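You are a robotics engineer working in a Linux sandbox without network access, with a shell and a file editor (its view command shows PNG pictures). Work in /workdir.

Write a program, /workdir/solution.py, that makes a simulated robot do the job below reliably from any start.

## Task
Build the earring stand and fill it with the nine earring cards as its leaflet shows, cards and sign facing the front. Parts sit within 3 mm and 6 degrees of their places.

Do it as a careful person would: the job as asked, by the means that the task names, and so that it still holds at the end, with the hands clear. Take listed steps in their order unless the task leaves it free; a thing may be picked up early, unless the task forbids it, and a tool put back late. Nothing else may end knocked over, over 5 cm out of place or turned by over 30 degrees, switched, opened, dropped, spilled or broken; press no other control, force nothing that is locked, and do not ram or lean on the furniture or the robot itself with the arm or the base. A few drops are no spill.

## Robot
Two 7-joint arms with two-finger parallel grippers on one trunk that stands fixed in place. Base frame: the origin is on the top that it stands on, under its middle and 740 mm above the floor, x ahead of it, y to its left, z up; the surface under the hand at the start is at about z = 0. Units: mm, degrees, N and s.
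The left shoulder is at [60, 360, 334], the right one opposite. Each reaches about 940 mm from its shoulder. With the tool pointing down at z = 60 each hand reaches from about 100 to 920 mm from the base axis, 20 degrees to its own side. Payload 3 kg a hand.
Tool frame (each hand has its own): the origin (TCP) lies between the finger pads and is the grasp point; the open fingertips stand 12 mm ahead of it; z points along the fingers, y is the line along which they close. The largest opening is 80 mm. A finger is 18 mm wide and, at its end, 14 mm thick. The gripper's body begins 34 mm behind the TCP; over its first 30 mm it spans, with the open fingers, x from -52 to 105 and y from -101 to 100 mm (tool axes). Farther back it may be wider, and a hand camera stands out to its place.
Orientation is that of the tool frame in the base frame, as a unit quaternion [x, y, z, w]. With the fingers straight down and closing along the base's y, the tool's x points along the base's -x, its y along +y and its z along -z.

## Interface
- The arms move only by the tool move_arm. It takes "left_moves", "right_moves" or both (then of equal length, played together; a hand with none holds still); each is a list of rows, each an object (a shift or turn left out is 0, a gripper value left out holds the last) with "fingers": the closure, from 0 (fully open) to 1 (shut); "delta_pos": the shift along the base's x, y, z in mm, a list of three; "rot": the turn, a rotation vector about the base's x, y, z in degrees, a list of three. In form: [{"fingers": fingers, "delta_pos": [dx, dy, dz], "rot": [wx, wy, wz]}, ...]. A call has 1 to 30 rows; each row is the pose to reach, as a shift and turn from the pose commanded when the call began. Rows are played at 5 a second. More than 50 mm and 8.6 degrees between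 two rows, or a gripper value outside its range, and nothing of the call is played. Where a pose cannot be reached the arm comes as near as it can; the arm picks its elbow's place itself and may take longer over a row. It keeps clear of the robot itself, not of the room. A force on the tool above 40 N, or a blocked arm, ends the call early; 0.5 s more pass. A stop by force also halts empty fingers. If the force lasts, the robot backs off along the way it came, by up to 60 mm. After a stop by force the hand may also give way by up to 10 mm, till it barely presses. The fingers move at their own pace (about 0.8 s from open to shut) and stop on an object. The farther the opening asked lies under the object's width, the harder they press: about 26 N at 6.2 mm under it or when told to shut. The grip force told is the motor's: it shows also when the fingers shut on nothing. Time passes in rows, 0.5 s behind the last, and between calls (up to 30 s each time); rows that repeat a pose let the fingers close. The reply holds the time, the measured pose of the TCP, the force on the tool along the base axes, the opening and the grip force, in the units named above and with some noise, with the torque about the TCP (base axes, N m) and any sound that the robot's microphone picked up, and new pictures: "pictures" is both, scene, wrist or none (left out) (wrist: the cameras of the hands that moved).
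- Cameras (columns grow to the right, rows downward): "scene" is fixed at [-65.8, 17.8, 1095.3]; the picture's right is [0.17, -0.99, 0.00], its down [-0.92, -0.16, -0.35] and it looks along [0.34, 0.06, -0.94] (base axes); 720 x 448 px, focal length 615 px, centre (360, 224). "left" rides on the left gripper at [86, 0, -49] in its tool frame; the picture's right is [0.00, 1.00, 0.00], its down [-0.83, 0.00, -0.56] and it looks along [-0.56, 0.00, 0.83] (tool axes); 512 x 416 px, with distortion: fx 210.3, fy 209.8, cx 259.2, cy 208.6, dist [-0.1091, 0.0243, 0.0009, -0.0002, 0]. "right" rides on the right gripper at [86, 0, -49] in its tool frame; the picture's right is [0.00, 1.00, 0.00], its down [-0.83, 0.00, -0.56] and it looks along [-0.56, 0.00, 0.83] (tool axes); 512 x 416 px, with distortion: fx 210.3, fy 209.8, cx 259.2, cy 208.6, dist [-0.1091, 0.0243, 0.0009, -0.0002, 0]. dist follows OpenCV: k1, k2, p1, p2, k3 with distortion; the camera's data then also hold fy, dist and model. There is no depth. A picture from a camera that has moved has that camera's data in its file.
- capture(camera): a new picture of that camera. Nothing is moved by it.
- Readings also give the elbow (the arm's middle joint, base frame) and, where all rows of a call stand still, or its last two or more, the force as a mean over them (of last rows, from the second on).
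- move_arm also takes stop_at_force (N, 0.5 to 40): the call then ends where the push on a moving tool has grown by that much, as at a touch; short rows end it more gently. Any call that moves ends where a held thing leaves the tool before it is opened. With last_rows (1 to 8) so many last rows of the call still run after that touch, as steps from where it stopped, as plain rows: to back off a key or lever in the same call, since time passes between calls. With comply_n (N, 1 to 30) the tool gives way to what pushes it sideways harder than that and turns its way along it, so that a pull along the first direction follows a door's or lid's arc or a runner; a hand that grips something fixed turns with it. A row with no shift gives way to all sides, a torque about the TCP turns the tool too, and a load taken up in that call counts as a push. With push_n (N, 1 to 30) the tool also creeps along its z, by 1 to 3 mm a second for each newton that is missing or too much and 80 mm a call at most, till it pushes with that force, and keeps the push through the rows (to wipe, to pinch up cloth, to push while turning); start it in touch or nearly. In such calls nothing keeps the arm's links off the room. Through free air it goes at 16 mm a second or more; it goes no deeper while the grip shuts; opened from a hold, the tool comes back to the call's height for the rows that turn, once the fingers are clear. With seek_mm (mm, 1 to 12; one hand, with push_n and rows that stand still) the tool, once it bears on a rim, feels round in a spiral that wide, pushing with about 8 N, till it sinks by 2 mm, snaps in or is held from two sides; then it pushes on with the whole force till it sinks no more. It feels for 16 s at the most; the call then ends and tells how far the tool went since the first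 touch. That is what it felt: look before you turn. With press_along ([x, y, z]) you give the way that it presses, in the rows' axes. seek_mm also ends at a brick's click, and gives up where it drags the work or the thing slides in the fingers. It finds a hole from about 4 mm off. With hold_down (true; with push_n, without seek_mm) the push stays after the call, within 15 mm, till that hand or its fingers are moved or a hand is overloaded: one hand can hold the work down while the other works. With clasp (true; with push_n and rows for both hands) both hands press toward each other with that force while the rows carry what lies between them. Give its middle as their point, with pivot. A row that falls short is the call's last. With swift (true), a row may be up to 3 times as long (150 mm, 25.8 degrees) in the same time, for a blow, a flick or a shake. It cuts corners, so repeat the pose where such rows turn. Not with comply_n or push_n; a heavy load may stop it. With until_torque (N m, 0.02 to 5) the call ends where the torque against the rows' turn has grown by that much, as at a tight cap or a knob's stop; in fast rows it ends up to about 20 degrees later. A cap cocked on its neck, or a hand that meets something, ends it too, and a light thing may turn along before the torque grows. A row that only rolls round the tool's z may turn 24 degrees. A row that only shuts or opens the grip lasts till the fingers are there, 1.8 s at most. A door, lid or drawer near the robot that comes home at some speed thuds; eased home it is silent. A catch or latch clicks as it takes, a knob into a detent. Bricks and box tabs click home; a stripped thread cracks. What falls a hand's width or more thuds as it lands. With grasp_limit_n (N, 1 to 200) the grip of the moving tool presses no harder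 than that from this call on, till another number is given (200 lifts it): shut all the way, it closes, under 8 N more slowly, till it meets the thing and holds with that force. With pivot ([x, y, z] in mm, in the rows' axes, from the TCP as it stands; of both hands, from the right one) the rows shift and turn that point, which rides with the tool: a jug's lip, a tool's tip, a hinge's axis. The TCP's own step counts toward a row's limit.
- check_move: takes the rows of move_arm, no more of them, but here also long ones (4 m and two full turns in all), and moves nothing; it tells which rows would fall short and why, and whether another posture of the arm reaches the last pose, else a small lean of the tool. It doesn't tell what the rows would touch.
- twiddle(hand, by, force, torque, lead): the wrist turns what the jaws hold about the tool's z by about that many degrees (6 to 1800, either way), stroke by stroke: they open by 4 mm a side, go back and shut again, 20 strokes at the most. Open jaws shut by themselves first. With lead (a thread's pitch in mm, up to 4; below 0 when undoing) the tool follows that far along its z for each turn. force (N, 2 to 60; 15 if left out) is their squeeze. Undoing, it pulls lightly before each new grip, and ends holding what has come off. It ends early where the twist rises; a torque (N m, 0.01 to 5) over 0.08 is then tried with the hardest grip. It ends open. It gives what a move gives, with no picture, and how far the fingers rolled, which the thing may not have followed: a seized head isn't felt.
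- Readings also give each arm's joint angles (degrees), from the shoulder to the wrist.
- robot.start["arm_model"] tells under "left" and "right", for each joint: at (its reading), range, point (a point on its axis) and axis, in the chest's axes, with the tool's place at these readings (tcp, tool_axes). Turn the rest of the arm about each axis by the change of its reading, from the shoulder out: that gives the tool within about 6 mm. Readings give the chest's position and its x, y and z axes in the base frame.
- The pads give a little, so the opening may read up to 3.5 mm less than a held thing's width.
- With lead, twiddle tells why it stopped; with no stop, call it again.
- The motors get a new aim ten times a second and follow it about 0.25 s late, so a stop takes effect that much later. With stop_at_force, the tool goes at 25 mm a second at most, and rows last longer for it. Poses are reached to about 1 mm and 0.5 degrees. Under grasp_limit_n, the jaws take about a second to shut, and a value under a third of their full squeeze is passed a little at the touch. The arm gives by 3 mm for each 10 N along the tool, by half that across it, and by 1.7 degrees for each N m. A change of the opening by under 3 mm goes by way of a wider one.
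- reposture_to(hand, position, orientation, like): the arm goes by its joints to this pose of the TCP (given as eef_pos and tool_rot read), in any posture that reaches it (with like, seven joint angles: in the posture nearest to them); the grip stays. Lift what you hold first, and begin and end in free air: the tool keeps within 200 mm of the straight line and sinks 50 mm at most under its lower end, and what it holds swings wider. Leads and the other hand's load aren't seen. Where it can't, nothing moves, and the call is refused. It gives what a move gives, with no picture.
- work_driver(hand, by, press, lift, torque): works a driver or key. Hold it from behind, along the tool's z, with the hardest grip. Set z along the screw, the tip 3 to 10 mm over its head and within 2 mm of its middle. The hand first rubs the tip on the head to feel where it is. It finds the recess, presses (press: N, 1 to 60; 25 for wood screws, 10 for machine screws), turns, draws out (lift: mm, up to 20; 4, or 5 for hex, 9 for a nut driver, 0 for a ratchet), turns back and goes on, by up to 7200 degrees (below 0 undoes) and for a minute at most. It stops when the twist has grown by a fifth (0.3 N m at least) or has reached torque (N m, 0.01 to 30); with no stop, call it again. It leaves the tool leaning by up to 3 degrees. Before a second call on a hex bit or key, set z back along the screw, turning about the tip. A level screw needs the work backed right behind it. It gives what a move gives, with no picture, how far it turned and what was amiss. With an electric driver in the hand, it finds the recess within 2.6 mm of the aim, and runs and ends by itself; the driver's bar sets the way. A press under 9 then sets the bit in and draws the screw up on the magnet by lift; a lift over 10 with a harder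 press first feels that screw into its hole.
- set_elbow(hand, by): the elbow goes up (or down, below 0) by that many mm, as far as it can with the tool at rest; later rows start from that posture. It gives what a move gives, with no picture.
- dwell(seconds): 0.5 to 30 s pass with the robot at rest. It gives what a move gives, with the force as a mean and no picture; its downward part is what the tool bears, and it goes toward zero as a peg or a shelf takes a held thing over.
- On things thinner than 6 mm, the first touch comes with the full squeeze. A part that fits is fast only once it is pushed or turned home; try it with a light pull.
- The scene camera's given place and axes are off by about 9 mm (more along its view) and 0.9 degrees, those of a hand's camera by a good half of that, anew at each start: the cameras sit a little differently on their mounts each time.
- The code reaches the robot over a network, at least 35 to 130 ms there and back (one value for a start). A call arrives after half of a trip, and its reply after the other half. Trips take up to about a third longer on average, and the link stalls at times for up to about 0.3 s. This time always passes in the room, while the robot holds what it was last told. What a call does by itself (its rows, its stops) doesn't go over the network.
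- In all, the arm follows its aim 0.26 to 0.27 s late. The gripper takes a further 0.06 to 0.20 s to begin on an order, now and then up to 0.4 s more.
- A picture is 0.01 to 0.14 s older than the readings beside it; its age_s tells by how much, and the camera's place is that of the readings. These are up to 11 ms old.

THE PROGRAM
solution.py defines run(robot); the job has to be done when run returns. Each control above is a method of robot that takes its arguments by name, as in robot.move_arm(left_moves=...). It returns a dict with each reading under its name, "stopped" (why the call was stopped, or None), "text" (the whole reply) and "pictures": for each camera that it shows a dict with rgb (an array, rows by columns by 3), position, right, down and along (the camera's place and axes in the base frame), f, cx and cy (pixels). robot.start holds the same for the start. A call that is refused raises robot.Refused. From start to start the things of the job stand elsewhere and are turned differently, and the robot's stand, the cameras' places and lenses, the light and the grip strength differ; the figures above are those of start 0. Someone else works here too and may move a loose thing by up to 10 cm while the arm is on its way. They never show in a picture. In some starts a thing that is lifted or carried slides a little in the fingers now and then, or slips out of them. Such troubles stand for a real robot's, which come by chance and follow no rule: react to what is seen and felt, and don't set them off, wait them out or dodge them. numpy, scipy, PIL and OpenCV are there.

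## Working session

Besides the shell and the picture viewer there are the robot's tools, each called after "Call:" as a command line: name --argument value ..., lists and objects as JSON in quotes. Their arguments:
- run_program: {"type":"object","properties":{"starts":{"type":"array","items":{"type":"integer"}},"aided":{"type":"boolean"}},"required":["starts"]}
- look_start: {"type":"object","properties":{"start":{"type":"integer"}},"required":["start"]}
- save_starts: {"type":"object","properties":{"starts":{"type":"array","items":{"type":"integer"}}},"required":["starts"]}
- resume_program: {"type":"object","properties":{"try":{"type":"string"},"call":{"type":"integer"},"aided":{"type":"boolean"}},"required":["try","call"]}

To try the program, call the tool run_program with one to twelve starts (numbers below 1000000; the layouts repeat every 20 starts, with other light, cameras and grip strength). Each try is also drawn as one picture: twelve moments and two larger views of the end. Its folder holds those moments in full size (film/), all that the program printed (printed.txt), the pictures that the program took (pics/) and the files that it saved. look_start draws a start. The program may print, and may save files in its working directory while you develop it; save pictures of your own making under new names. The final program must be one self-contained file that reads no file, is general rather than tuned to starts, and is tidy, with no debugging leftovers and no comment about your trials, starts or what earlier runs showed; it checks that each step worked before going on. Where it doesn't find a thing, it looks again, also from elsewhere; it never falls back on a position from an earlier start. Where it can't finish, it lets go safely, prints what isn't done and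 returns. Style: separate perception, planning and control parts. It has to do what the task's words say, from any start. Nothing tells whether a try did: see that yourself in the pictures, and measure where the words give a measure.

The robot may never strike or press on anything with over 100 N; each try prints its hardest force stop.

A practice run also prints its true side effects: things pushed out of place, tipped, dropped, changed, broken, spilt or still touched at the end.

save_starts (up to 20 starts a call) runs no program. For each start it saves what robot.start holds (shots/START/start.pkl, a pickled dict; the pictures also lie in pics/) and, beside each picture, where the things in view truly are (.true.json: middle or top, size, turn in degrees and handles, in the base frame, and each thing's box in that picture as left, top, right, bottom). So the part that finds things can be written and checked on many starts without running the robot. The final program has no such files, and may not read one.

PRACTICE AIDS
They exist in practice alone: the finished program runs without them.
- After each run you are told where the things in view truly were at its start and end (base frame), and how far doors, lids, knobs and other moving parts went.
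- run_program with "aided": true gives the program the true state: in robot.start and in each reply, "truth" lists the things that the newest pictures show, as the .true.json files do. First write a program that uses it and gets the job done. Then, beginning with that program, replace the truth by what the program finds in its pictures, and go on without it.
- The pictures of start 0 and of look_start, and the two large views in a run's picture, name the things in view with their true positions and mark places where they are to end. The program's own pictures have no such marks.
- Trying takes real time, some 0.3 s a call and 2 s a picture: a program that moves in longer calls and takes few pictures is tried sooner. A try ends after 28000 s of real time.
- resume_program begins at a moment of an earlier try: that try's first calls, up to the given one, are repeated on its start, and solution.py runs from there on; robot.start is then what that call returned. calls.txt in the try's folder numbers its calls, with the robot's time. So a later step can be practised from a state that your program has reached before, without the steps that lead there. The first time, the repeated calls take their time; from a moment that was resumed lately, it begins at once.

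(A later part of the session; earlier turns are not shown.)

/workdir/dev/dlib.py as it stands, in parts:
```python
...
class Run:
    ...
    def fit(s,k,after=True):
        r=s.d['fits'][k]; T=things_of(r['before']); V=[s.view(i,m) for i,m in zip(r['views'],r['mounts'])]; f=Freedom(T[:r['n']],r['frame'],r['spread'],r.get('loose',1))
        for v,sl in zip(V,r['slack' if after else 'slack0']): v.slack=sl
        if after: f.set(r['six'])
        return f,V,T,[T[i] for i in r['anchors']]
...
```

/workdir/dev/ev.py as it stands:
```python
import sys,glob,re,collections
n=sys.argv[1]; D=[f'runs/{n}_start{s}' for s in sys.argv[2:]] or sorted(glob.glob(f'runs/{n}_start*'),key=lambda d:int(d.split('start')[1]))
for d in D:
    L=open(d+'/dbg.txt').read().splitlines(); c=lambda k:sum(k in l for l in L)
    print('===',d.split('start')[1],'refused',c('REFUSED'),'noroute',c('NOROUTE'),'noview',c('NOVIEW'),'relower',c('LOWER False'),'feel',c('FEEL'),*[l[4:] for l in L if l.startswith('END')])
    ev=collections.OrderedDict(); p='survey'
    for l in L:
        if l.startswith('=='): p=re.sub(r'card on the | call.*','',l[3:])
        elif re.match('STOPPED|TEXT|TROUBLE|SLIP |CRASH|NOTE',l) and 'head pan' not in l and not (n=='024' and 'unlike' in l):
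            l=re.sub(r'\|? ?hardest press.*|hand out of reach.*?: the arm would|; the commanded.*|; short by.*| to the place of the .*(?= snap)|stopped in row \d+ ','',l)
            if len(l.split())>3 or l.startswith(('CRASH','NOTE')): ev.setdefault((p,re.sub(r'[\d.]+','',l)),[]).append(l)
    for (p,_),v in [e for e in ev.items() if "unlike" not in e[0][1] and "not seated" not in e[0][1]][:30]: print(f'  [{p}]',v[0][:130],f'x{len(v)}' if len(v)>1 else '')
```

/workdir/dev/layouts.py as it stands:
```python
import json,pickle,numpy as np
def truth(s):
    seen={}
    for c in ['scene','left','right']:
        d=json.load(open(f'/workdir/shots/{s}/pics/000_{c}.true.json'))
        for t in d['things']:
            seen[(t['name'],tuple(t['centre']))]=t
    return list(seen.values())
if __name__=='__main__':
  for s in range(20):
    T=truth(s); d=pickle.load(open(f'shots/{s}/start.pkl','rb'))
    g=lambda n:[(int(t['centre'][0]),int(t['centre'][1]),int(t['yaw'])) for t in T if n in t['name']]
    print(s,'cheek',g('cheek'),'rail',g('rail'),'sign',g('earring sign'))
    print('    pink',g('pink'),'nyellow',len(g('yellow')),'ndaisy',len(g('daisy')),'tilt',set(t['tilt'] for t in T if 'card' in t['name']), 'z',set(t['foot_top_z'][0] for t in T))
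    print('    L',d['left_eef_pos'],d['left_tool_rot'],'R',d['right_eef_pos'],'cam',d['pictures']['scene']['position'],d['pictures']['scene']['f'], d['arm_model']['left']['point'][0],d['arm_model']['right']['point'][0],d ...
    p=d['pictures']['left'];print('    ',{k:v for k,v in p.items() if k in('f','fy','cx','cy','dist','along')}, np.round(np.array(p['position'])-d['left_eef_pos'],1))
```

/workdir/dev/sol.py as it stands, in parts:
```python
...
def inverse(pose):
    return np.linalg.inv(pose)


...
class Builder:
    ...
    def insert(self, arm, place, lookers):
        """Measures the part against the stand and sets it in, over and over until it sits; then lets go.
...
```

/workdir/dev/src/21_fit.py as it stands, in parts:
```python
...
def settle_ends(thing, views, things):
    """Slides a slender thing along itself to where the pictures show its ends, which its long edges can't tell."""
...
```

```bash
cd /workdir && cat dev/build.sh && cat dev/x_job.py | head -40 && cp dev/sol.py /tmp/sol_old.py && dev/build.sh dev/x_debug.py dev/x_job.py && cp -r dev/src dev/src_046 && dev/py - <<'E'
import sys; sys.path.insert(0,'dev')
from dlib import *
r=Run('45_100')
for k in (148,157,171,175):
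    f,V,T,A=r.fit(k); p=f.things[0]; b=p.pose; settle_ends(p,V,T); print(k,(inverse(b)@p.pose)[:3,3])
E
```

```text
#!/bin/bash
# build.sh            -> solution.py (final form) and dev/sol.py (importable copy)
# build.sh EXTRA.py.. -> the same with development extras appended to solution.py
cd /workdir
python3 - "$@" <<'PY'
import sys,glob
t="\n\n".join(open(f).read().rstrip("\n")+"\n" for f in sorted(glob.glob('dev/src/*.py')))
open('dev/sol.py','w').write(t)
if sys.argv[1:]!=['lib']:
    open('solution.py','w').write(t+"".join("\n\n"+open(f).read() for f in sys.argv[1:]))
PY
def _pre(owner,name,show):
    f=getattr(owner,name)
    def g(*a,**k):
        show(*a,**k)
        try: return f(*a,**k)
        except Trouble as e:
            if not hasattr(e,'told'): e.told=1; P('TROUBLE in',name,e,'snap',snap('trouble'))
            raise
    setattr(owner,name,g)
def _g(g): return 'grasp %s %s w%g r%g'%(g.pose[:3,3],g.pose[:3,2],g.width,g.rock)
def _at(s): return 'call %d t %.0f snap %s'%(s.driver.robot.n,s.driver.robot.t,snap('at'))
_pre(Builder,'fill',lambda s,p:p.part or (DBG.update(place=p.name,builder=s),P('==',p.name,_at(s))))
_pre(Builder,'advance',lambda *a:0)
_pre(Builder,'inspect',lambda s:P('== inspect',_at(s)))
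_pre(Builder,'fetch',lambda s,t,a,g,r:P(' FETCH',t.name,t.pose[:3,3],a.hand,_g(g),'cost %.1f'%r.cost,r.postures[1].round(),_at(s)))
_pre(Builder,'hand_over',lambda s,a,g,gi,ta:P(' HANDOVER from',a.hand,_g(g),'at',gi.tools[1][:3,3],'cost %.1f %.1f'%(gi.cost,ta.cost),_at(s)))
_pre(Builder,'deliver',lambda s,a,p,r:P(' DELIVER',a.hand,len(r.tools),'cost %.1f'%r.cost,r.postures[1].round(),_at(s)))
_pre(Builder,'set_down',lambda s,a:P('NOTE set_down',a.hand,_at(s)))
_pre(Survey,'find_moved',lambda s,t:P('NOTE find_moved',t.name,t.middle,_at(s)))
_pre(Survey,'find_fallen',lambda s,t,*a:P('NOTE find_fallen',t.name,t.middle,_at(s)))
wrap(Survey,'find_fallen',lambda r,s,t,*a:P('NOTE found',t.name,t.middle.round(1),'x',t.pose[:3,0],'z',t.pose[:3,2],_at(s)))
wrap(Survey,'find_moved',lambda r,s,t,*a:P('NOTE found',t.name,t.middle.round(1),round(heading(t.pose))))
wrap(Builder,'lower',lambda r,s,a,p,o:P(' LOWER',r,'h %.1f'%(inverse(p.seat())@a.load.pose)[2,3]))
wrap(Place,'holds',lambda r,s,t:P(' holds' if r else 'NOTE not seated',six_of(inverse(s.seat())@t.pose@s.turn_of(t))))
_flip=settle_flip
def settle_flip(t,views,things):
    b=t.pose; ev=np.array([marking_evidence(t,b@f,views,things) for f in (shift(),*t.shape.flips)]); r=_flip(t,views,things)
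    if len(ev)>1: P('   flips' if np.allclose(b,t.pose) else 'NOTE flipped',t.name,[v.index for v in views][-4:],ev,'open'*len(t.open_flips))
    return r
def _glide(r,s,arm,goal,pace=12,guard=None,**k):
    if guard: P('  glide',s.robot.n,arm.hand[0],'TOUCH' if r else '','togo',(goal-arm.tool)[:3,3],'off',(arm.tool-arm.aim)[:3,3],six_of(arm.tool@inverse(arm.aim))[3:],'F',s.robot.last[arm.hand+'_wrist_force'],'w',arm.opening)
wrap(Driver,'glide',_glide)
wrap(Driver,'grip',lambda r,s,arm,p,g:P('  grip',arm.opening,'F',s.robot.last[arm.hand+'_wrist_force'],s.robot.last[arm.hand+'_torque']))
wrap(Router,'route',lambda r,s: r is None and P('  NOROUTE',s.ends[0].round(),s.ends[1].round().tolist(),'snap',snap('noroute')))
wrap(Driver,'aim_camera',lambda r,s,arm,*a,**k: r or P('  NOVIEW',arm.hand,'snap',snap('noview')))
wrap(Driver,'feel_slope',lambda r,s,arm:P('  FEEL',r))
_pre(Builder,'examine',lambda s,a,p:np.any(p[:6]!=SHOWING[:6]) or P('NOTE examine',a.hand,_at(s)))
wrap(Driver,'rest',lambda r,s,*a:[P('  meanF',a.hand[0],a.force) for a in s.scene.arms.values() if length(a.force)>1.2])
run=debugged(run)
def _true(r,s,t,*a):
148 [  0.  -0. -19.]
157 [  0.   0. -12.]
171 [ 0. -0.  0.]
175 [0. 0. 0.]
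```

Call:
run_program --starts '[120,121,122,126,129,131,132,134,136,137,138,142]'

```text
start 120: the program ran to its end; ended at 1562 s after 910 calls; force stops 0; side effects: none; picture: runs/046_start120/film.png
truly, at the start (base frame, mm): stepped cheek middle [282.0, -97.0, 66.0], turned -85.0 degrees; sign post middle [381.0, -88.0, 112.0], turned -85.0 degrees; stepped cheek middle [285.0, -141.0, 66.0], turned -85.0 degrees; sign post middle [385.0, -132.0, 112.0], turned -85.0 degrees; slotted rail middle [346.0, -209.0, 10.0], turned -1.0 degrees; slotted rail middle [391.0, -254.0, 10.0], turned 2.0 degrees; slotted rail middle [287.0, -339.0, 10.0], turned 11.0 degrees; earring sign middle [428.0, 361.0, 18.0], turned -107.0 degrees; pink drop earring card middle [235.0, 308.0, 38.0], turned -87.0 degrees; daisy earring card middle [231.0, 367.0, 38.0], turned -87.0 degrees; pink drop earring card middle [280.0, 311.0, 38.0], turned -87.0 degrees; daisy earring card middle [276.0, 370.0, 38.0], turned -87.0 degrees; yellow hoop earring card middle [238.0, 249.0, 38.0], turned -87.0 degrees; daisy earring card middle [321.0, 372.0, 38.0], turned -87.0 degrees; yellow hoop earring card middle [283.0, 252.0, 38.0], turned -87.0 degrees; pink drop earring card middle [324.0, 313.0, 38.0], turned -87.0 degrees
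truly, at the end (base frame, mm): stepped cheek middle [322.0, -17.0, 66.0], turned -90.0 degrees; sign post middle [400.0, 20.0, 112.0], turned -90.0 degrees; stepped cheek middle [322.0, 177.0, 66.0], turned -90.0 degrees; sign post middle [400.0, 140.0, 112.0], turned -60.0 degrees; slotted rail middle [369.0, 80.0, 123.0], turned 90.0 degrees; slotted rail middle [321.0, 80.0, 89.0], turned 90.0 degrees; slotted rail middle [275.0, 80.0, 55.0], turned -90.0 degrees; earring sign middle [401.0, 80.0, 216.0], turned -90.0 degrees; pink drop earring card middle [364.0, 80.0, 155.0], turned -90.0 degrees; daisy earring card middle [317.0, 139.0, 121.0], turned -90.0 degrees; pink drop earring card middle [270.0, 139.0, 87.0], turned -90.0 degrees; daisy earring card middle [317.0, 21.0, 121.0], turned -90.0 degrees; yellow hoop earring card middle [364.0, 140.0, 155.0], turned -90.0 degrees; daisy earring card middle [270.0, 80.0, 87.0], turned -90.0 degrees; yellow hoop earring card middle [364.0, 22.0, 155.0], turned -90.0 degrees; pink drop earring card middle [270.0, 21.0, 87.0], turned -90.0 degrees
The stand is built and filled.

start 121: the program ran to its end; ended at 1913 s after 1164 calls; force stops 0; side effects: none; picture: runs/046_start121/film.png
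truly, at the start (base frame, mm): stepped cheek middle [324.0, -238.0, 66.0], turned -100.0 degrees; sign post middle [422.0, -255.0, 112.0], turned -100.0 degrees; stepped cheek middle [316.0, -281.0, 66.0], turned -100.0 degrees; sign post middle [415.0, -298.0, 112.0], turned -100.0 degrees; slotted rail middle [381.0, -353.0, 10.0], turned 2.0 degrees; slotted rail middle [375.0, -408.0, 10.0], turned -9.0 degrees; slotted rail middle [319.0, -500.0, 10.0], turned -6.0 degrees; earring sign middle [420.0, 164.0, 18.0], turned 113.0 degrees; pink drop earring card middle [220.0, 181.0, 38.0], turned -92.0 degrees; daisy earring card middle [222.0, 240.0, 38.0], turned -92.0 degrees; pink drop earring card middle [265.0, 179.0, 38.0], turned -92.0 degrees; daisy earring card middle [267.0, 238.0, 38.0], turned -92.0 degrees; yellow hoop earring card middle [218.0, 122.0, 38.0], turned -92.0 degrees; daisy earring card middle [312.0, 237.0, 38.0], turned -92.0 degrees; yellow hoop earring card middle [263.0, 121.0, 38.0], turned -92.0 degrees; pink drop earring card middle [310.0, 178.0, 38.0], turned -92.0 degrees
truly, at the end (base frame, mm): stepped cheek middle [322.0, -167.0, 66.0], turned -90.0 degrees; sign post middle [400.0, -130.0, 112.0], turned -90.0 degrees; stepped cheek middle [322.0, 27.0, 66.0], turned -90.0 degrees; sign post middle [400.0, -10.0, 112.0], turned -60.0 degrees; slotted rail middle [369.0, -69.0, 123.0], turned 90.0 degrees; slotted rail middle [275.0, -70.0, 55.0], turned 90.0 degrees; slotted rail middle [322.0, -70.0, 89.0], turned 90.0 degrees; earring sign middle [400.0, -70.0, 216.0], turned -90.0 degrees; pink drop earring card middle [270.0, -129.0, 87.0], turned -90.0 degrees; daisy earring card middle [317.0, -11.0, 121.0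], turned -90.0 degrees; pink drop earring card middle [270.0, -11.0, 87.0], turned -90.0 degrees; daisy earring card middle [270.0, -70.0, 87.0], turned -90.0 degrees; yellow hoop earring card middle [317.0, -71.0, 121.0], turned -90.0 degrees; daisy earring card middle [317.0, -130.0, 121.0], turned -90.0 degrees; yellow hoop earring card middle [364.0, -10.0, 155.0], turned -90.0 degrees; pink drop earring card middle [364.0, -69.0, 155.0], turned -90.0 degrees
sign: the sign slipped out of the fingers
The stand is built and filled.

start 122: the program ran to its end; ended at 1754 s after 1039 calls; force stops 0; side effects: none; picture: runs/046_start122/film.png
truly, at the start (base frame, mm): stepped cheek middle [219.0, 250.0, 66.0], turned -86.0 degrees; sign post middle [319.0, 256.0, 112.0], turned -86.0 degrees; stepped cheek middle [222.0, 206.0, 66.0], turned -86.0 degrees; sign post middle [322.0, 212.0, 112.0], turned -86.0 degrees; slotted rail middle [370.0, 156.0, 10.0], turned 0.0 degrees; slotted rail middle [607.0, 181.0, 10.0], turned -20.0 degrees; slotted rail middle [317.0, 16.0, 10.0], turned -13.0 degrees; earring sign middle [381.0, 717.0, 18.0], turned -98.0 degrees; pink drop earring card middle [179.0, 690.0, 38.0], turned -76.0 degrees; daisy earring card middle [165.0, 747.0, 38.0], turned -76.0 degrees; pink drop earring card middle [223.0, 701.0, 38.0], turned -76.0 degrees; daisy earring card middle [209.0, 758.0, 38.0], turned -76.0 degrees; yellow hoop earring card middle [194.0, 633.0, 38.0], turned -76.0 degrees; daisy earring card middle [253.0, 769.0, 38.0], turned -76.0 degrees; yellow hoop earring card middle [237.0, 643.0, 38.0], turned -76.0 degrees; pink drop earring card middle [267.0, 711.0, 38.0], turned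 -76.0 degrees
truly, at the end (base frame, mm): stepped cheek middle [321.0, 333.0, 66.0], turned -90.0 degrees; sign post middle [400.0, 370.0, 112.0], turned -59.0 degrees; stepped cheek middle [321.0, 527.0, 66.0], turned -90.0 degrees; sign post middle [400.0, 490.0, 112.0], turned -30.0 degrees; slotted rail middle [368.0, 430.0, 123.0], turned -90.0 degrees; slotted rail middle [321.0, 430.0, 89.0], turned 90.0 degrees; slotted rail middle [274.0, 430.0, 55.0], turned -90.0 degrees; earring sign middle [400.0, 431.0, 216.0], turned -90.0 degrees; pink drop earring card middle [269.0, 489.0, 87.0], turned -90.0 degrees; daisy earring card middle [317.0, 489.0, 121.0], turned -90.0 degrees; pink drop earring card middle [270.0, 371.0, 87.0], turned -90.0 degrees; daisy earring card middle [270.0, 430.0, 87.0], turned -90.0 degrees; yellow hoop earring card middle [317.0, 430.0, 121.0], turned -90.0 degrees; daisy earring card middle [317.0, 370.0, 121.0], turned -90.0 degrees; yellow hoop earring card middle [364.0, 371.0, 155.0], turned -90.0 degrees; pink drop earring card middle [363.0, 429.0, 155.0], turned -90.0 degrees
The stand is built and filled.

start 126: the program ran to its end; ended at 1543 s after 910 calls; force stops 0; side effects: none; picture: runs/046_start126/film.png
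truly, at the start (base frame, mm): stepped cheek middle [299.0, -186.0, 66.0], turned -59.0 degrees; sign post middle [385.0, -135.0, 112.0], turned -59.0 degrees; stepped cheek middle [322.0, -224.0, 66.0], turned -59.0 degrees; sign post middle [407.0, -173.0, 112.0], turned -59.0 degrees; slotted rail middle [338.0, -410.0, 10.0], turned 179.0 degrees; slotted rail middle [494.0, -202.0, 10.0], turned 103.0 degrees; slotted rail middle [267.0, -341.0, 10.0], turned -9.0 degrees; earring sign middle [456.0, 217.0, 18.0], turned -91.0 degrees; pink drop earring card middle [298.0, 301.0, 38.0], turned -86.0 degrees; daisy earring card middle [294.0, 360.0, 38.0], turned -86.0 degrees; pink drop earring card middle [343.0, 304.0, 38.0], turned -86.0 degrees; daisy earring card middle [339.0, 363.0, 38.0], turned -86.0 degrees; yellow hoop earring card middle [302.0, 242.0, 38.0], turned -86.0 degrees; daisy earring card middle [384.0, 366.0, 38.0], turned -86.0 degrees; yellow hoop earring card middle [347.0, 245.0, 38.0], turned -86.0 degrees; pink drop earring card middle [388.0, 307.0, 38.0], turned -86.0 degrees
truly, at the end (base frame, mm): stepped cheek middle [322.0, -67.0, 66.0], turned -90.0 degrees; sign post middle [400.0, -30.0, 112.0], turned -60.0 degrees; stepped cheek middle [322.0, 127.0, 66.0], turned -90.0 degrees; sign post middle [400.0, 90.0, 112.0], turned -60.0 degrees; slotted rail middle [368.0, 30.0, 123.0], turned -90.0 degrees; slotted rail middle [322.0, 30.0, 89.0], turned 90.0 degrees; slotted rail middle [274.0, 30.0, 55.0], turned 90.0 degrees; earring sign middle [400.0, 29.0, 216.0], turned -90.0 degrees; pink drop earring card middle [270.0, -29.0, 87.0], turned -90.0 degrees; daisy earring card middle [317.0, 89.0, 121.0], turned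 -90.0 degrees; pink drop earring card middle [270.0, 89.0, 87.0], turned -90.0 degrees; daisy earring card middle [317.0, -29.0, 121.0], turned -90.0 degrees; yellow hoop earring card middle [364.0, 88.0, 155.0], turned -90.0 degrees; daisy earring card middle [270.0, 30.0, 87.0], turned -90.0 degrees; yellow hoop earring card middle [317.0, 30.0, 121.0], turned -90.0 degrees; pink drop earring card middle [364.0, 30.0, 155.0], turned -90.0 degrees
The stand is built and filled.

start 129: the program ran to its end; ended at 1596 s after 984 calls; force stops 0; side effects: none; picture: runs/046_start129/film.png
truly, at the start (base frame, mm): stepped cheek middle [301.0, -247.0, 66.0], turned -91.0 degrees; sign post middle [401.0, -248.0, 112.0], turned -91.0 degrees; stepped cheek middle [300.0, -291.0, 66.0], turned -91.0 degrees; sign post middle [400.0, -292.0, 112.0], turned -91.0 degrees; slotted rail middle [295.0, -345.0, 10.0], turned -6.0 degrees; slotted rail middle [355.0, -396.0, 10.0], turned 0.0 degrees; slotted rail middle [326.0, -478.0, 10.0], turned -23.0 degrees; earring sign middle [433.0, 207.0, 18.0], turned 115.0 degrees; pink drop earring card middle [196.0, 205.0, 38.0], turned -97.0 degrees; daisy earring card middle [203.0, 263.0, 38.0], turned -97.0 degrees; pink drop earring card middle [240.0, 199.0, 38.0], turned -97.0 degrees; daisy earring card middle [247.0, 258.0, 38.0], turned -97.0 degrees; yellow hoop earring card middle [189.0, 146.0, 38.0], turned -97.0 degrees; daisy earring card middle [292.0, 253.0, 38.0], turned -97.0 degrees; yellow hoop earring card middle [234.0, 141.0, 38.0], turned -97.0 degrees; pink drop earring card middle [285.0, 194.0, 38.0], turned -97.0 degrees
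truly, at the end (base frame, mm): stepped cheek middle [322.0, -167.0, 66.0], turned -90.0 degrees; sign post middle [400.0, -130.0, 112.0], turned -90.0 degrees; stepped cheek middle [322.0, 27.0, 66.0], turned -90.0 degrees; sign post middle [400.0, -10.0, 112.0], turned 0.0 degrees; slotted rail middle [322.0, -70.0, 89.0], turned 90.0 degrees; slotted rail middle [368.0, -70.0, 123.0], turned 90.0 degrees; slotted rail middle [274.0, -70.0, 55.0], turned 90.0 degrees; earring sign middle [400.0, -69.0, 216.0], turned -90.0 degrees; pink drop earring card middle [364.0, -70.0, 155.0], turned -90.0 degrees; daisy earring card middle [317.0, -129.0, 121.0], turned -90.0 degrees; pink drop earring card middle [270.0, -129.0, 87.0], turned -90.0 degrees; daisy earring card middle [317.0, -12.0, 121.0], turned -90.0 degrees; yellow hoop earring card middle [317.0, -69.0, 121.0], turned -90.0 degrees; daisy earring card middle [270.0, -71.0, 87.0], turned -90.0 degrees; yellow hoop earring card middle [364.0, -128.0, 155.0], turned -90.0 degrees; pink drop earring card middle [270.0, -11.0, 87.0], turned -90.0 degrees
The stand is built and filled.

start 131: the program ran to its end; ended at 1677 s after 1005 calls; force stops 0; side effects: none; picture: runs/046_start131/film.png
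truly, at the start (base frame, mm): sign post middle [287.0, -109.0, 112.0], turned -81.0 degrees; sign post middle [294.0, -153.0, 112.0], turned -81.0 degrees; slotted rail middle [540.0, 16.0, 10.0], turned 65.0 degrees; slotted rail middle [494.0, -152.0, 10.0], turned 175.0 degrees; slotted rail middle [443.0, -222.0, 10.0], turned 1.0 degrees; earring sign middle [410.0, 325.0, 18.0], turned -90.0 degrees; pink drop earring card middle [248.0, 371.0, 38.0], turned -105.0 degrees; daisy earring card middle [264.0, 428.0, 38.0], turned -105.0 degrees; pink drop earring card middle [291.0, 360.0, 38.0], turned -105.0 degrees; daisy earring card middle [307.0, 416.0, 38.0], turned -105.0 degrees; yellow hoop earring card middle [232.0, 315.0, 38.0], turned -105.0 degrees; daisy earring card middle [350.0, 405.0, 38.0], turned -105.0 degrees; yellow hoop earring card middle [276.0, 303.0, 38.0], turned -105.0 degrees; pink drop earring card middle [335.0, 348.0, 38.0], turned -105.0 degrees; yellow hoop earring card middle [319.0, 291.0, 38.0], turned -105.0 degrees; earring stand leaflet middle [555.0, 368.0, 133.0], turned -95.0 degrees
truly, at the end (base frame, mm): stepped cheek middle [272.0, -17.0, 66.0], turned -90.0 degrees; sign post middle [350.0, 140.0, 112.0], turned -60.0 degrees; stepped cheek middle [272.0, 177.0, 66.0], turned -90.0 degrees; sign post middle [349.0, 20.0, 112.0], turned -60.0 degrees; slotted rail middle [224.0, 81.0, 55.0], turned 90.0 degrees; slotted rail middle [271.0, 81.0, 89.0], turned 90.0 degrees; slotted rail middle [319.0, 80.0, 123.0], turned -90.0 degrees; earring sign middle [349.0, 80.0, 216.0], turned -90.0 degrees; pink drop earring card middle [314.0, 79.0, 155.0], turned -90.0 degrees; daisy earring card middle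 [267.0, 140.0, 121.0], turned -90.0 degrees; pink drop earring card middle [220.0, 140.0, 87.0], turned -90.0 degrees; daisy earring card middle [267.0, 22.0, 121.0], turned -90.0 degrees; yellow hoop earring card middle [267.0, 81.0, 121.0], turned -90.0 degrees; daisy earring card middle [220.0, 81.0, 87.0], turned -90.0 degrees; yellow hoop earring card middle [314.0, 21.0, 155.0], turned -90.0 degrees; pink drop earring card middle [220.0, 22.0, 87.0], turned -90.0 degrees
The stand is built and filled.

start 132: the program ran to its end; ended at 2508 s after 1548 calls; force stops 0; side effects: none; picture: runs/046_start132/film.png
truly, at the start (base frame, mm): stepped cheek middle [218.0, 262.0, 66.0], turned -86.0 degrees; sign post middle [317.0, 268.0, 112.0], turned -86.0 degrees; stepped cheek middle [220.0, 218.0, 66.0], turned -86.0 degrees; sign post middle [320.0, 224.0, 112.0], turned -86.0 degrees; slotted rail middle [349.0, 148.0, 10.0], turned -9.0 degrees; slotted rail middle [304.0, -17.0, 10.0], turned -3.0 degrees; slotted rail middle [309.0, 68.0, 10.0], turned 7.0 degrees; earring sign middle [463.0, 634.0, 18.0], turned -92.0 degrees; pink drop earring card middle [205.0, 677.0, 38.0], turned -91.0 degrees; daisy earring card middle [206.0, 736.0, 38.0], turned -91.0 degrees; pink drop earring card middle [250.0, 677.0, 38.0], turned -91.0 degrees; daisy earring card middle [251.0, 736.0, 38.0], turned -91.0 degrees; yellow hoop earring card middle [205.0, 618.0, 38.0], turned -91.0 degrees; daisy earring card middle [296.0, 735.0, 38.0], turned -91.0 degrees; yellow hoop earring card middle [250.0, 618.0, 38.0], turned -91.0 degrees; pink drop earring card middle [295.0, 676.0, 38.0], turned -91.0 degrees
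truly, at the end (base frame, mm): stepped cheek middle [321.0, 527.0, 66.0], turned -90.0 degrees; sign post middle [400.0, 490.0, 112.0], turned -59.0 degrees; stepped cheek middle [322.0, 333.0, 66.0], turned -90.0 degrees; sign post middle [400.0, 370.0, 112.0], turned -60.0 degrees; slotted rail middle [274.0, 430.0, 55.0], turned -90.0 degrees; slotted rail middle [368.0, 431.0, 123.0], turned 90.0 degrees; slotted rail middle [321.0, 430.0, 89.0], turned -90.0 degrees; earring sign middle [400.0, 431.0, 216.0], turned -90.0 degrees; pink drop earring card middle [363.0, 431.0, 155.0], turned -90.0 degrees; daisy earring card middle [317.0, 488.0, 121.0], turned -90.0 degrees; pink drop earring card middle [269.0, 488.0, 87.0], turned -90.0 degrees; daisy earring card middle [317.0, 372.0, 121.0], turned -90.0 degrees; yellow hoop earring card middle [317.0, 430.0, 121.0], turned -90.0 degrees; daisy earring card middle [269.0, 430.0, 87.0], turned -90.0 degrees; yellow hoop earring card middle [363.0, 371.0, 155.0], turned -90.0 degrees; pink drop earring card middle [270.0, 370.0, 87.0], turned -90.0 degrees
left cheek: the cheek slipped out of the fingers
left cheek: the cheek is not to be found
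right cheek: the fingers met something over the cheek
The stand is built and filled.

start 134: the program ran to its end; ended at 1999 s after 1224 calls; force stops 0; side effects: none; picture: runs/046_start134/film.png
truly, at the start (base frame, mm): stepped cheek middle [203.0, 172.0, 66.0], turned -96.0 degrees; sign post middle [303.0, 162.0, 112.0], turned -96.0 degrees; stepped cheek middle [198.0, 128.0, 66.0], turned -96.0 degrees; sign post middle [298.0, 118.0, 112.0], turned -96.0 degrees; slotted rail middle [354.0, 70.0, 10.0], turned 0.0 degrees; slotted rail middle [336.0, -8.0, 10.0], turned -9.0 degrees; slotted rail middle [243.0, -116.0, 10.0], turned 1.0 degrees; earring sign middle [403.0, 629.0, 18.0], turned -96.0 degrees; pink drop earring card middle [230.0, 559.0, 38.0], turned -81.0 degrees; daisy earring card middle [221.0, 617.0, 38.0], turned -81.0 degrees; pink drop earring card middle [275.0, 565.0, 38.0], turned -81.0 degrees; daisy earring card middle [266.0, 624.0, 38.0], turned -81.0 degrees; yellow hoop earring card middle [239.0, 500.0, 38.0], turned -81.0 degrees; daisy earring card middle [310.0, 631.0, 38.0], turned -81.0 degrees; yellow hoop earring card middle [284.0, 507.0, 38.0], turned -81.0 degrees; pink drop earring card middle [319.0, 572.0, 38.0], turned -81.0 degrees
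truly, at the end (base frame, mm): stepped cheek middle [322.0, 233.0, 66.0], turned -90.0 degrees; sign post middle [400.0, 270.0, 112.0], turned -90.0 degrees; stepped cheek middle [321.0, 427.0, 66.0], turned -90.0 degrees; sign post middle [400.0, 390.0, 112.0], turned -60.0 degrees; slotted rail middle [321.0, 330.0, 89.0], turned 90.0 degrees; slotted rail middle [274.0, 330.0, 55.0], turned 90.0 degrees; slotted rail middle [368.0, 330.0, 123.0], turned -90.0 degrees; earring sign middle [400.0, 330.0, 216.0], turned -90.0 degrees; pink drop earring card middle [270.0, 272.0, 87.0], turned -90.0 degrees; daisy earring card middle [317.0, 388.0, 121.0], turned -90.0 degrees; pink drop earring card middle [364.0, 330.0, 155.0], turned -90.0 degrees; daisy earring card middle [270.0, 330.0, 87.0], turned -90.0 degrees; yellow hoop earring card middle [364.0, 390.0, 155.0], turned -90.0 degrees; daisy earring card middle [317.0, 270.0, 121.0], turned -90.0 degrees; yellow hoop earring card middle [317.0, 329.0, 121.0], turned -90.0 degrees; pink drop earring card middle [270.0, 388.0, 87.0], turned -90.0 degrees
left card on the bottom rail: the fingers missed the drop card
The stand is built and filled.

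start 136: the program ran to its end; ended at 1634 s after 994 calls; force stops 0; side effects: none; picture: runs/046_start136/film.png
truly, at the start (base frame, mm): stepped cheek middle [319.0, -128.0, 66.0], turned -96.0 degrees; sign post middle [418.0, -138.0, 112.0], turned -96.0 degrees; stepped cheek middle [314.0, -172.0, 66.0], turned -96.0 degrees; sign post middle [414.0, -182.0, 112.0], turned -96.0 degrees; slotted rail middle [316.0, -253.0, 10.0], turned -177.0 degrees; slotted rail middle [409.0, -300.0, 10.0], turned -3.0 degrees; slotted rail middle [381.0, -367.0, 10.0], turned -13.0 degrees; earring sign middle [428.0, 306.0, 18.0], turned 104.0 degrees; pink drop earring card middle [250.0, 325.0, 38.0], turned -99.0 degrees; daisy earring card middle [259.0, 383.0, 38.0], turned -99.0 degrees; pink drop earring card middle [294.0, 318.0, 38.0], turned -99.0 degrees; daisy earring card middle [304.0, 376.0, 38.0], turned -99.0 degrees; yellow hoop earring card middle [240.0, 267.0, 38.0], turned -99.0 degrees; daisy earring card middle [348.0, 369.0, 38.0], turned -99.0 degrees; yellow hoop earring card middle [285.0, 260.0, 38.0], turned -99.0 degrees; pink drop earring card middle [339.0, 311.0, 38.0], turned -99.0 degrees
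truly, at the end (base frame, mm): stepped cheek middle [322.0, -67.0, 66.0], turned -90.0 degrees; sign post middle [400.0, 90.0, 112.0], turned -90.0 degrees; stepped cheek middle [322.0, 127.0, 66.0], turned -90.0 degrees; sign post middle [400.0, -30.0, 112.0], turned -91.0 degrees; slotted rail middle [369.0, 30.0, 123.0], turned -90.0 degrees; slotted rail middle [322.0, 30.0, 89.0], turned 90.0 degrees; slotted rail middle [275.0, 31.0, 55.0], turned 90.0 degrees; earring sign middle [400.0, 30.0, 216.0], turned -90.0 degrees; pink drop earring card middle [365.0, 30.0, 155.0], turned -90.0 degrees; daisy earring card middle [317.0, 89.0, 121.0], turned -90.0 degrees; pink drop earring card middle [271.0, -28.0, 87.0], turned -90.0 degrees; daisy earring card middle [318.0, -29.0, 121.0], turned -90.0 degrees; yellow hoop earring card middle [365.0, 89.0, 155.0], turned -90.0 degrees; daisy earring card middle [271.0, 30.0, 87.0], turned -90.0 degrees; yellow hoop earring card middle [365.0, -29.0, 155.0], turned -90.0 degrees; pink drop earring card middle [271.0, 89.0, 87.0], turned -90.0 degrees
The stand is built and filled.

start 137: the program ran to its end; ended at 1691 s after 987 calls; force stops 0; side effects: none; picture: runs/046_start137/film.png
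truly, at the start (base frame, mm): stepped cheek middle [348.0, -144.0, 66.0], turned -79.0 degrees; sign post middle [446.0, -124.0, 112.0], turned -79.0 degrees; stepped cheek middle [357.0, -187.0, 66.0], turned -79.0 degrees; sign post middle [455.0, -167.0, 112.0], turned -79.0 degrees; slotted rail middle [355.0, -247.0, 10.0], turned 0.0 degrees; slotted rail middle [355.0, -296.0, 10.0], turned 0.0 degrees; slotted rail middle [359.0, -385.0, 10.0], turned -163.0 degrees; earring sign middle [441.0, 305.0, 18.0], turned -90.0 degrees; pink drop earring card middle [237.0, 328.0, 38.0], turned -112.0 degrees; daisy earring card middle [260.0, 383.0, 38.0], turned -112.0 degrees; pink drop earring card middle [279.0, 311.0, 38.0], turned -112.0 degrees; daisy earring card middle [301.0, 366.0, 38.0], turned -112.0 degrees; yellow hoop earring card middle [215.0, 273.0, 38.0], turned -112.0 degrees; daisy earring card middle [343.0, 348.0, 38.0], turned -112.0 degrees; yellow hoop earring card middle [257.0, 256.0, 38.0], turned -112.0 degrees; pink drop earring card middle [321.0, 294.0, 38.0], turned -112.0 degrees
truly, at the end (base frame, mm): stepped cheek middle [322.0, -67.0, 66.0], turned -90.0 degrees; sign post middle [400.0, 90.0, 112.0], turned -60.0 degrees; stepped cheek middle [321.0, 127.0, 66.0], turned -90.0 degrees; sign post middle [400.0, -30.0, 112.0], turned -90.0 degrees; slotted rail middle [321.0, 30.0, 89.0], turned -90.0 degrees; slotted rail middle [274.0, 29.0, 55.0], turned -90.0 degrees; slotted rail middle [368.0, 30.0, 123.0], turned -90.0 degrees; earring sign middle [400.0, 30.0, 216.0], turned -90.0 degrees; pink drop earring card middle [270.0, 88.0, 87.0], turned -90.0 degrees; daisy earring card middle [317.0, 88.0, 121.0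], turned -90.0 degrees; pink drop earring card middle [364.0, 30.0, 155.0], turned -90.0 degrees; daisy earring card middle [270.0, 29.0, 87.0], turned -90.0 degrees; yellow hoop earring card middle [364.0, 89.0, 155.0], turned -90.0 degrees; daisy earring card middle [317.0, -29.0, 121.0], turned -90.0 degrees; yellow hoop earring card middle [364.0, -28.0, 155.0], turned -90.0 degrees; pink drop earring card middle [270.0, -29.0, 87.0], turned -90.0 degrees
The stand is built and filled.

start 138: the program ran to its end; ended at 2557 s after 1734 calls; force stops 0; side effects: none; picture: runs/046_start138/film.png
truly, at the start (base frame, mm): stepped cheek middle [234.0, -182.0, 66.0], turned -87.0 degrees; sign post middle [334.0, -177.0, 112.0], turned -87.0 degrees; stepped cheek middle [236.0, -226.0, 66.0], turned -87.0 degrees; sign post middle [336.0, -221.0, 112.0], turned -87.0 degrees; slotted rail middle [394.0, -286.0, 10.0], turned -6.0 degrees; slotted rail middle [364.0, -344.0, 10.0], turned 4.0 degrees; slotted rail middle [348.0, -434.0, 10.0], turned -6.0 degrees; earring sign middle [445.0, 191.0, 18.0], turned -95.0 degrees; pink drop earring card middle [197.0, 245.0, 38.0], turned -75.0 degrees; daisy earring card middle [182.0, 302.0, 38.0], turned -75.0 degrees; pink drop earring card middle [240.0, 257.0, 38.0], turned -75.0 degrees; daisy earring card middle [225.0, 314.0, 38.0], turned -75.0 degrees; yellow hoop earring card middle [212.0, 188.0, 38.0], turned -75.0 degrees; daisy earring card middle [268.0, 325.0, 38.0], turned -75.0 degrees; yellow hoop earring card middle [256.0, 200.0, 38.0], turned -75.0 degrees; pink drop earring card middle [284.0, 268.0, 38.0], turned -75.0 degrees
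truly, at the end (base frame, mm): stepped cheek middle [322.0, -117.0, 66.0], turned -90.0 degrees; sign post middle [400.0, -80.0, 112.0], turned -89.0 degrees; stepped cheek middle [322.0, 77.0, 66.0], turned -90.0 degrees; sign post middle [400.0, 40.0, 112.0], turned -60.0 degrees; slotted rail middle [369.0, -20.0, 123.0], turned 90.0 degrees; slotted rail middle [275.0, -19.0, 55.0], turned 90.0 degrees; slotted rail middle [322.0, -20.0, 89.0], turned 90.0 degrees; earring sign middle [400.0, -21.0, 216.0], turned -90.0 degrees; pink drop earring card middle [364.0, -20.0, 155.0], turned -90.0 degrees; daisy earring card middle [270.0, -19.0, 87.0], turned -90.0 degrees; pink drop earring card middle [270.0, -78.0, 87.0], turned -90.0 degrees; daisy earring card middle [317.0, -80.0, 121.0], turned -90.0 degrees; yellow hoop earring card middle [364.0, 40.0, 155.0], turned -90.0 degrees; daisy earring card middle [317.0, 39.0, 121.0], turned -90.0 degrees; yellow hoop earring card middle [317.0, -20.0, 121.0], turned -90.0 degrees; pink drop earring card middle [270.0, 40.0, 87.0], turned -90.0 degrees
right cheek: the right cheek does not go in
right cheek: the right cheek does not go in
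right cheek: the right cheek does not go in
right cheek: the right cheek does not go in
The stand is built and filled.

start 142: the program ran to its end; ended at 2408 s after 1509 calls; force stops 0; side effects: cn fill0 tipped; cn fill0 was pushed out of place; picture: runs/046_start142/film.png
truly, at the start (base frame, mm): stepped cheek middle [219.0, 249.0, 66.0], turned -86.0 degrees; sign post middle [319.0, 256.0, 112.0], turned -86.0 degrees; stepped cheek middle [222.0, 206.0, 66.0], turned -86.0 degrees; sign post middle [322.0, 212.0, 112.0], turned -86.0 degrees; slotted rail middle [370.0, 156.0, 10.0], turned 0.0 degrees; slotted rail middle [607.0, 181.0, 10.0], turned -20.0 degrees; slotted rail middle [317.0, 16.0, 10.0], turned -13.0 degrees; earring sign middle [381.0, 717.0, 18.0], turned -98.0 degrees; pink drop earring card middle [180.0, 690.0, 38.0], turned -76.0 degrees; daisy earring card middle [166.0, 747.0, 38.0], turned -76.0 degrees; pink drop earring card middle [223.0, 700.0, 38.0], turned -76.0 degrees; daisy earring card middle [209.0, 758.0, 38.0], turned -76.0 degrees; yellow hoop earring card middle [194.0, 632.0, 38.0], turned -76.0 degrees; daisy earring card middle [253.0, 769.0, 38.0], turned -76.0 degrees; yellow hoop earring card middle [237.0, 643.0, 38.0], turned -76.0 degrees; pink drop earring card middle [267.0, 711.0, 38.0], turned -76.0 degrees
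truly, at the end (base frame, mm): stepped cheek middle [322.0, 333.0, 66.0], turned -90.0 degrees; sign post middle [400.0, 370.0, 112.0], turned -59.0 degrees; stepped cheek middle [322.0, 527.0, 66.0], turned -90.0 degrees; sign post middle [400.0, 490.0, 112.0], turned -30.0 degrees; slotted rail middle [368.0, 430.0, 123.0], turned -90.0 degrees; slotted rail middle [322.0, 430.0, 89.0], turned 90.0 degrees; slotted rail middle [275.0, 431.0, 55.0], turned -90.0 degrees; earring sign middle [401.0, 431.0, 216.0], turned -90.0 degrees; pink drop earring card middle [270.0, 489.0, 87.0], turned -90.0 degrees; daisy earring card middle [317.0, 489.0, 121.0], turned -90.0 degrees; pink drop earring card middle [271.0, 372.0, 87.0], turned -90.0 degrees; daisy earring card middle [270.0, 431.0, 87.0], turned -90.0 degrees; yellow hoop earring card middle [317.0, 430.0, 121.0], turned -90.0 degrees; daisy earring card middle [317.0, 371.0, 121.0], turned -90.0 degrees; yellow hoop earring card middle [364.0, 371.0, 155.0], turned -90.0 degrees; pink drop earring card middle [364.0, 430.0, 155.0], turned -90.0 degrees
right cheek: the cheek slipped out of the fingers
right card on the bottom rail: the drop card slipped out of the fingers
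The stand is built and filled.
```

```bash
cd /workdir && python3 dev/ev.py 046 142 138 132 134 | cut -c1-190; cat /tmp/a.txt /tmp/b.txt | grep -v "\[\]"; cat /tmp/a.txt /tmp/b.txt | wc -l
```

```text
=== 142 refused 0 noroute 0 noview 2 relower 2 feel 2 cpu 242 s, 188 views, 1509 calls, t 2408
  [right cheek] STOPPED 216 reposture_to stopped (right hand): the held thing left the tool 
  [right cheek] TROUBLE in examine the cheek slipped out of the fingers snap 7 
  [right cheek] NOTE find_fallen cheek [265.52 79.84 74.57] call 216 t 335 snap 8 
  [right cheek] NOTE found cheek [233.7 -0.2 16.6] x [0.98 -0.22 0. ] z [-0.21 -0.95 -0.23] call 309 t 468 snap 9 
  [right cheek] NOTE examine left call 346 t 526 snap 12 
  [top rail] NOTE examine right call 494 t 768 snap 24 
  [middle bottom rail] NOTE examine right call 897 t 1466 snap 53 
  [right bottom rail] STOPPED 1020 reposture_to stopped (left hand): the held thing left the tool 
  [right bottom rail] TEXT 1020 reposture_to heard: thud 
  [right bottom rail] TROUBLE in examine the drop card slipped out of the fingers snap 61 
  [right bottom rail] NOTE find_fallen drop card [482.08 174.46 40.78] call 1020 t 1652 snap 62 
  [right bottom rail] NOTE flipped drop card [127, 128, 129, 130] [0. 0. 1.76 -1.21]  
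  [right bottom rail] NOTE found drop card [551.2 372. 2.1] x [-0.02 -0.02 -1. ] z [0.61 -0.79 0. ] call 1065 t 1711 snap 63 
  [right bottom rail] NOTE examine right call 1182 t 1882 snap 68 
  [right bottom rail] NOTE no seat felt [0.5 0.11 0.91] 
  [right bottom rail] TEXT 1247 move_arm right  meet the robot's body x2
  [left bottom rail] NOTE straighten left card on the bottom rail left cost 1.8 call 1293 t 2042 snap 72 
  [middle bottom rail] NOTE straighten middle card on the bottom rail right cost 3.2 call 1317 t 2087 snap 74 
=== 138 refused 0 noroute 0 noview 2 relower 26 feel 39 cpu 205 s, 200 views, 1734 calls, t 2557
  [right cheek] NOTE examine right call 162 t 241 snap 4 x4
  [right cheek] TROUBLE in deliver the right cheek does not go in snap 6 x4
  [right cheek] NOTE set_down right call 630 t 832 snap 16 
  [right cheek] NOTE find_fallen cheek [551.42 -107.06 7.93] call 648 t 862 snap 17 
  [right cheek] NOTE found cheek [551.5 -106.9 3.3] x [0. -1. -0.] z [-1. -0. 0.] call 684 t 916 snap 18 
  [right cheek] NOTE examine left call 694 t 935 snap 20 
  [right middle rail] NOTE examine right call 1224 t 1781 snap 56 
  [middle bottom rail] NOTE examine right call 1479 t 2160 snap 70 
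=== 132 refused 0 noroute 0 noview 2 relower 0 feel 0 cpu 229 s, 197 views, 1548 calls, t 2508
  [left cheek] STOPPED 154 reposture_to stopped (left hand): the held thing left the tool 
  [left cheek] TEXT 154 reposture_to heard: thud 
  [left cheek] TROUBLE in deliver the cheek slipped out of the fingers snap 5 
  [left cheek] NOTE find_fallen cheek [422.11 396.79 79.73] call 154 t 245 snap 6 x2
  [left cheek] TROUBLE in find_fallen the cheek is not to be found snap 7 
  [left cheek] NOTE found cheek [491.1 389.8 3. ] x [0.85 -0.52 -0. ] z [0.52 0.85 0. ] call 233 t 374 snap 9 
  [right cheek] NOTE drag cheek [491. 390. 3.] left [0. 0. -1.] by [0. -40.] cost 0.2 call 371 t 583 snap 16 
  [right cheek] NOTE find_fallen cheek [491.14 349.85 3. ] call 384 t 620 snap 17 
  [right cheek] NOTE found cheek [491.9 349.8 3. ] x [0.85 -0.52 0. ] z [0.52 0.85 -0. ] call 421 t 677 snap 18 
  [right cheek] TROUBLE in fetch the fingers met something over the cheek snap 20 
  [right cheek] NOTE look_over call 430 t 696 snap 21 
  [right cheek] NOTE find_fallen cheek [492.02 348.98 2.98] call 447 t 718 snap 22 
  [right cheek] NOTE found cheek [491.9 349.9 3.1] x [0.85 -0.52 0. ] z [0.52 0.85 -0. ] call 486 t 779 snap 23 
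  [right cheek] NOTE examine left call 552 t 885 snap 27 
=== 134 refused 0 noroute 0 noview 3 relower 0 feel 1 cpu 249 s, 138 views, 1224 calls, t 1999
  [left bottom rail] TROUBLE in fetch the fingers missed the drop card snap 48 
  [left bottom rail] NOTE find_fallen drop card [230.86 558.79 37.9 ] call 880 t 1452 snap 49 
  [left bottom rail] NOTE found drop card [233.4 557.9 38. ] x [0.99 0.17 -0.01] z [0.01 0. 1. ] call 918 t 1505 snap 50 
  [right bottom rail] NOTE examine right call 1004 t 1646 snap 56 
45_117 17 0 [('middle card on the middle rail', 'NONE', [216.0, 278.0])] 421s
40
```

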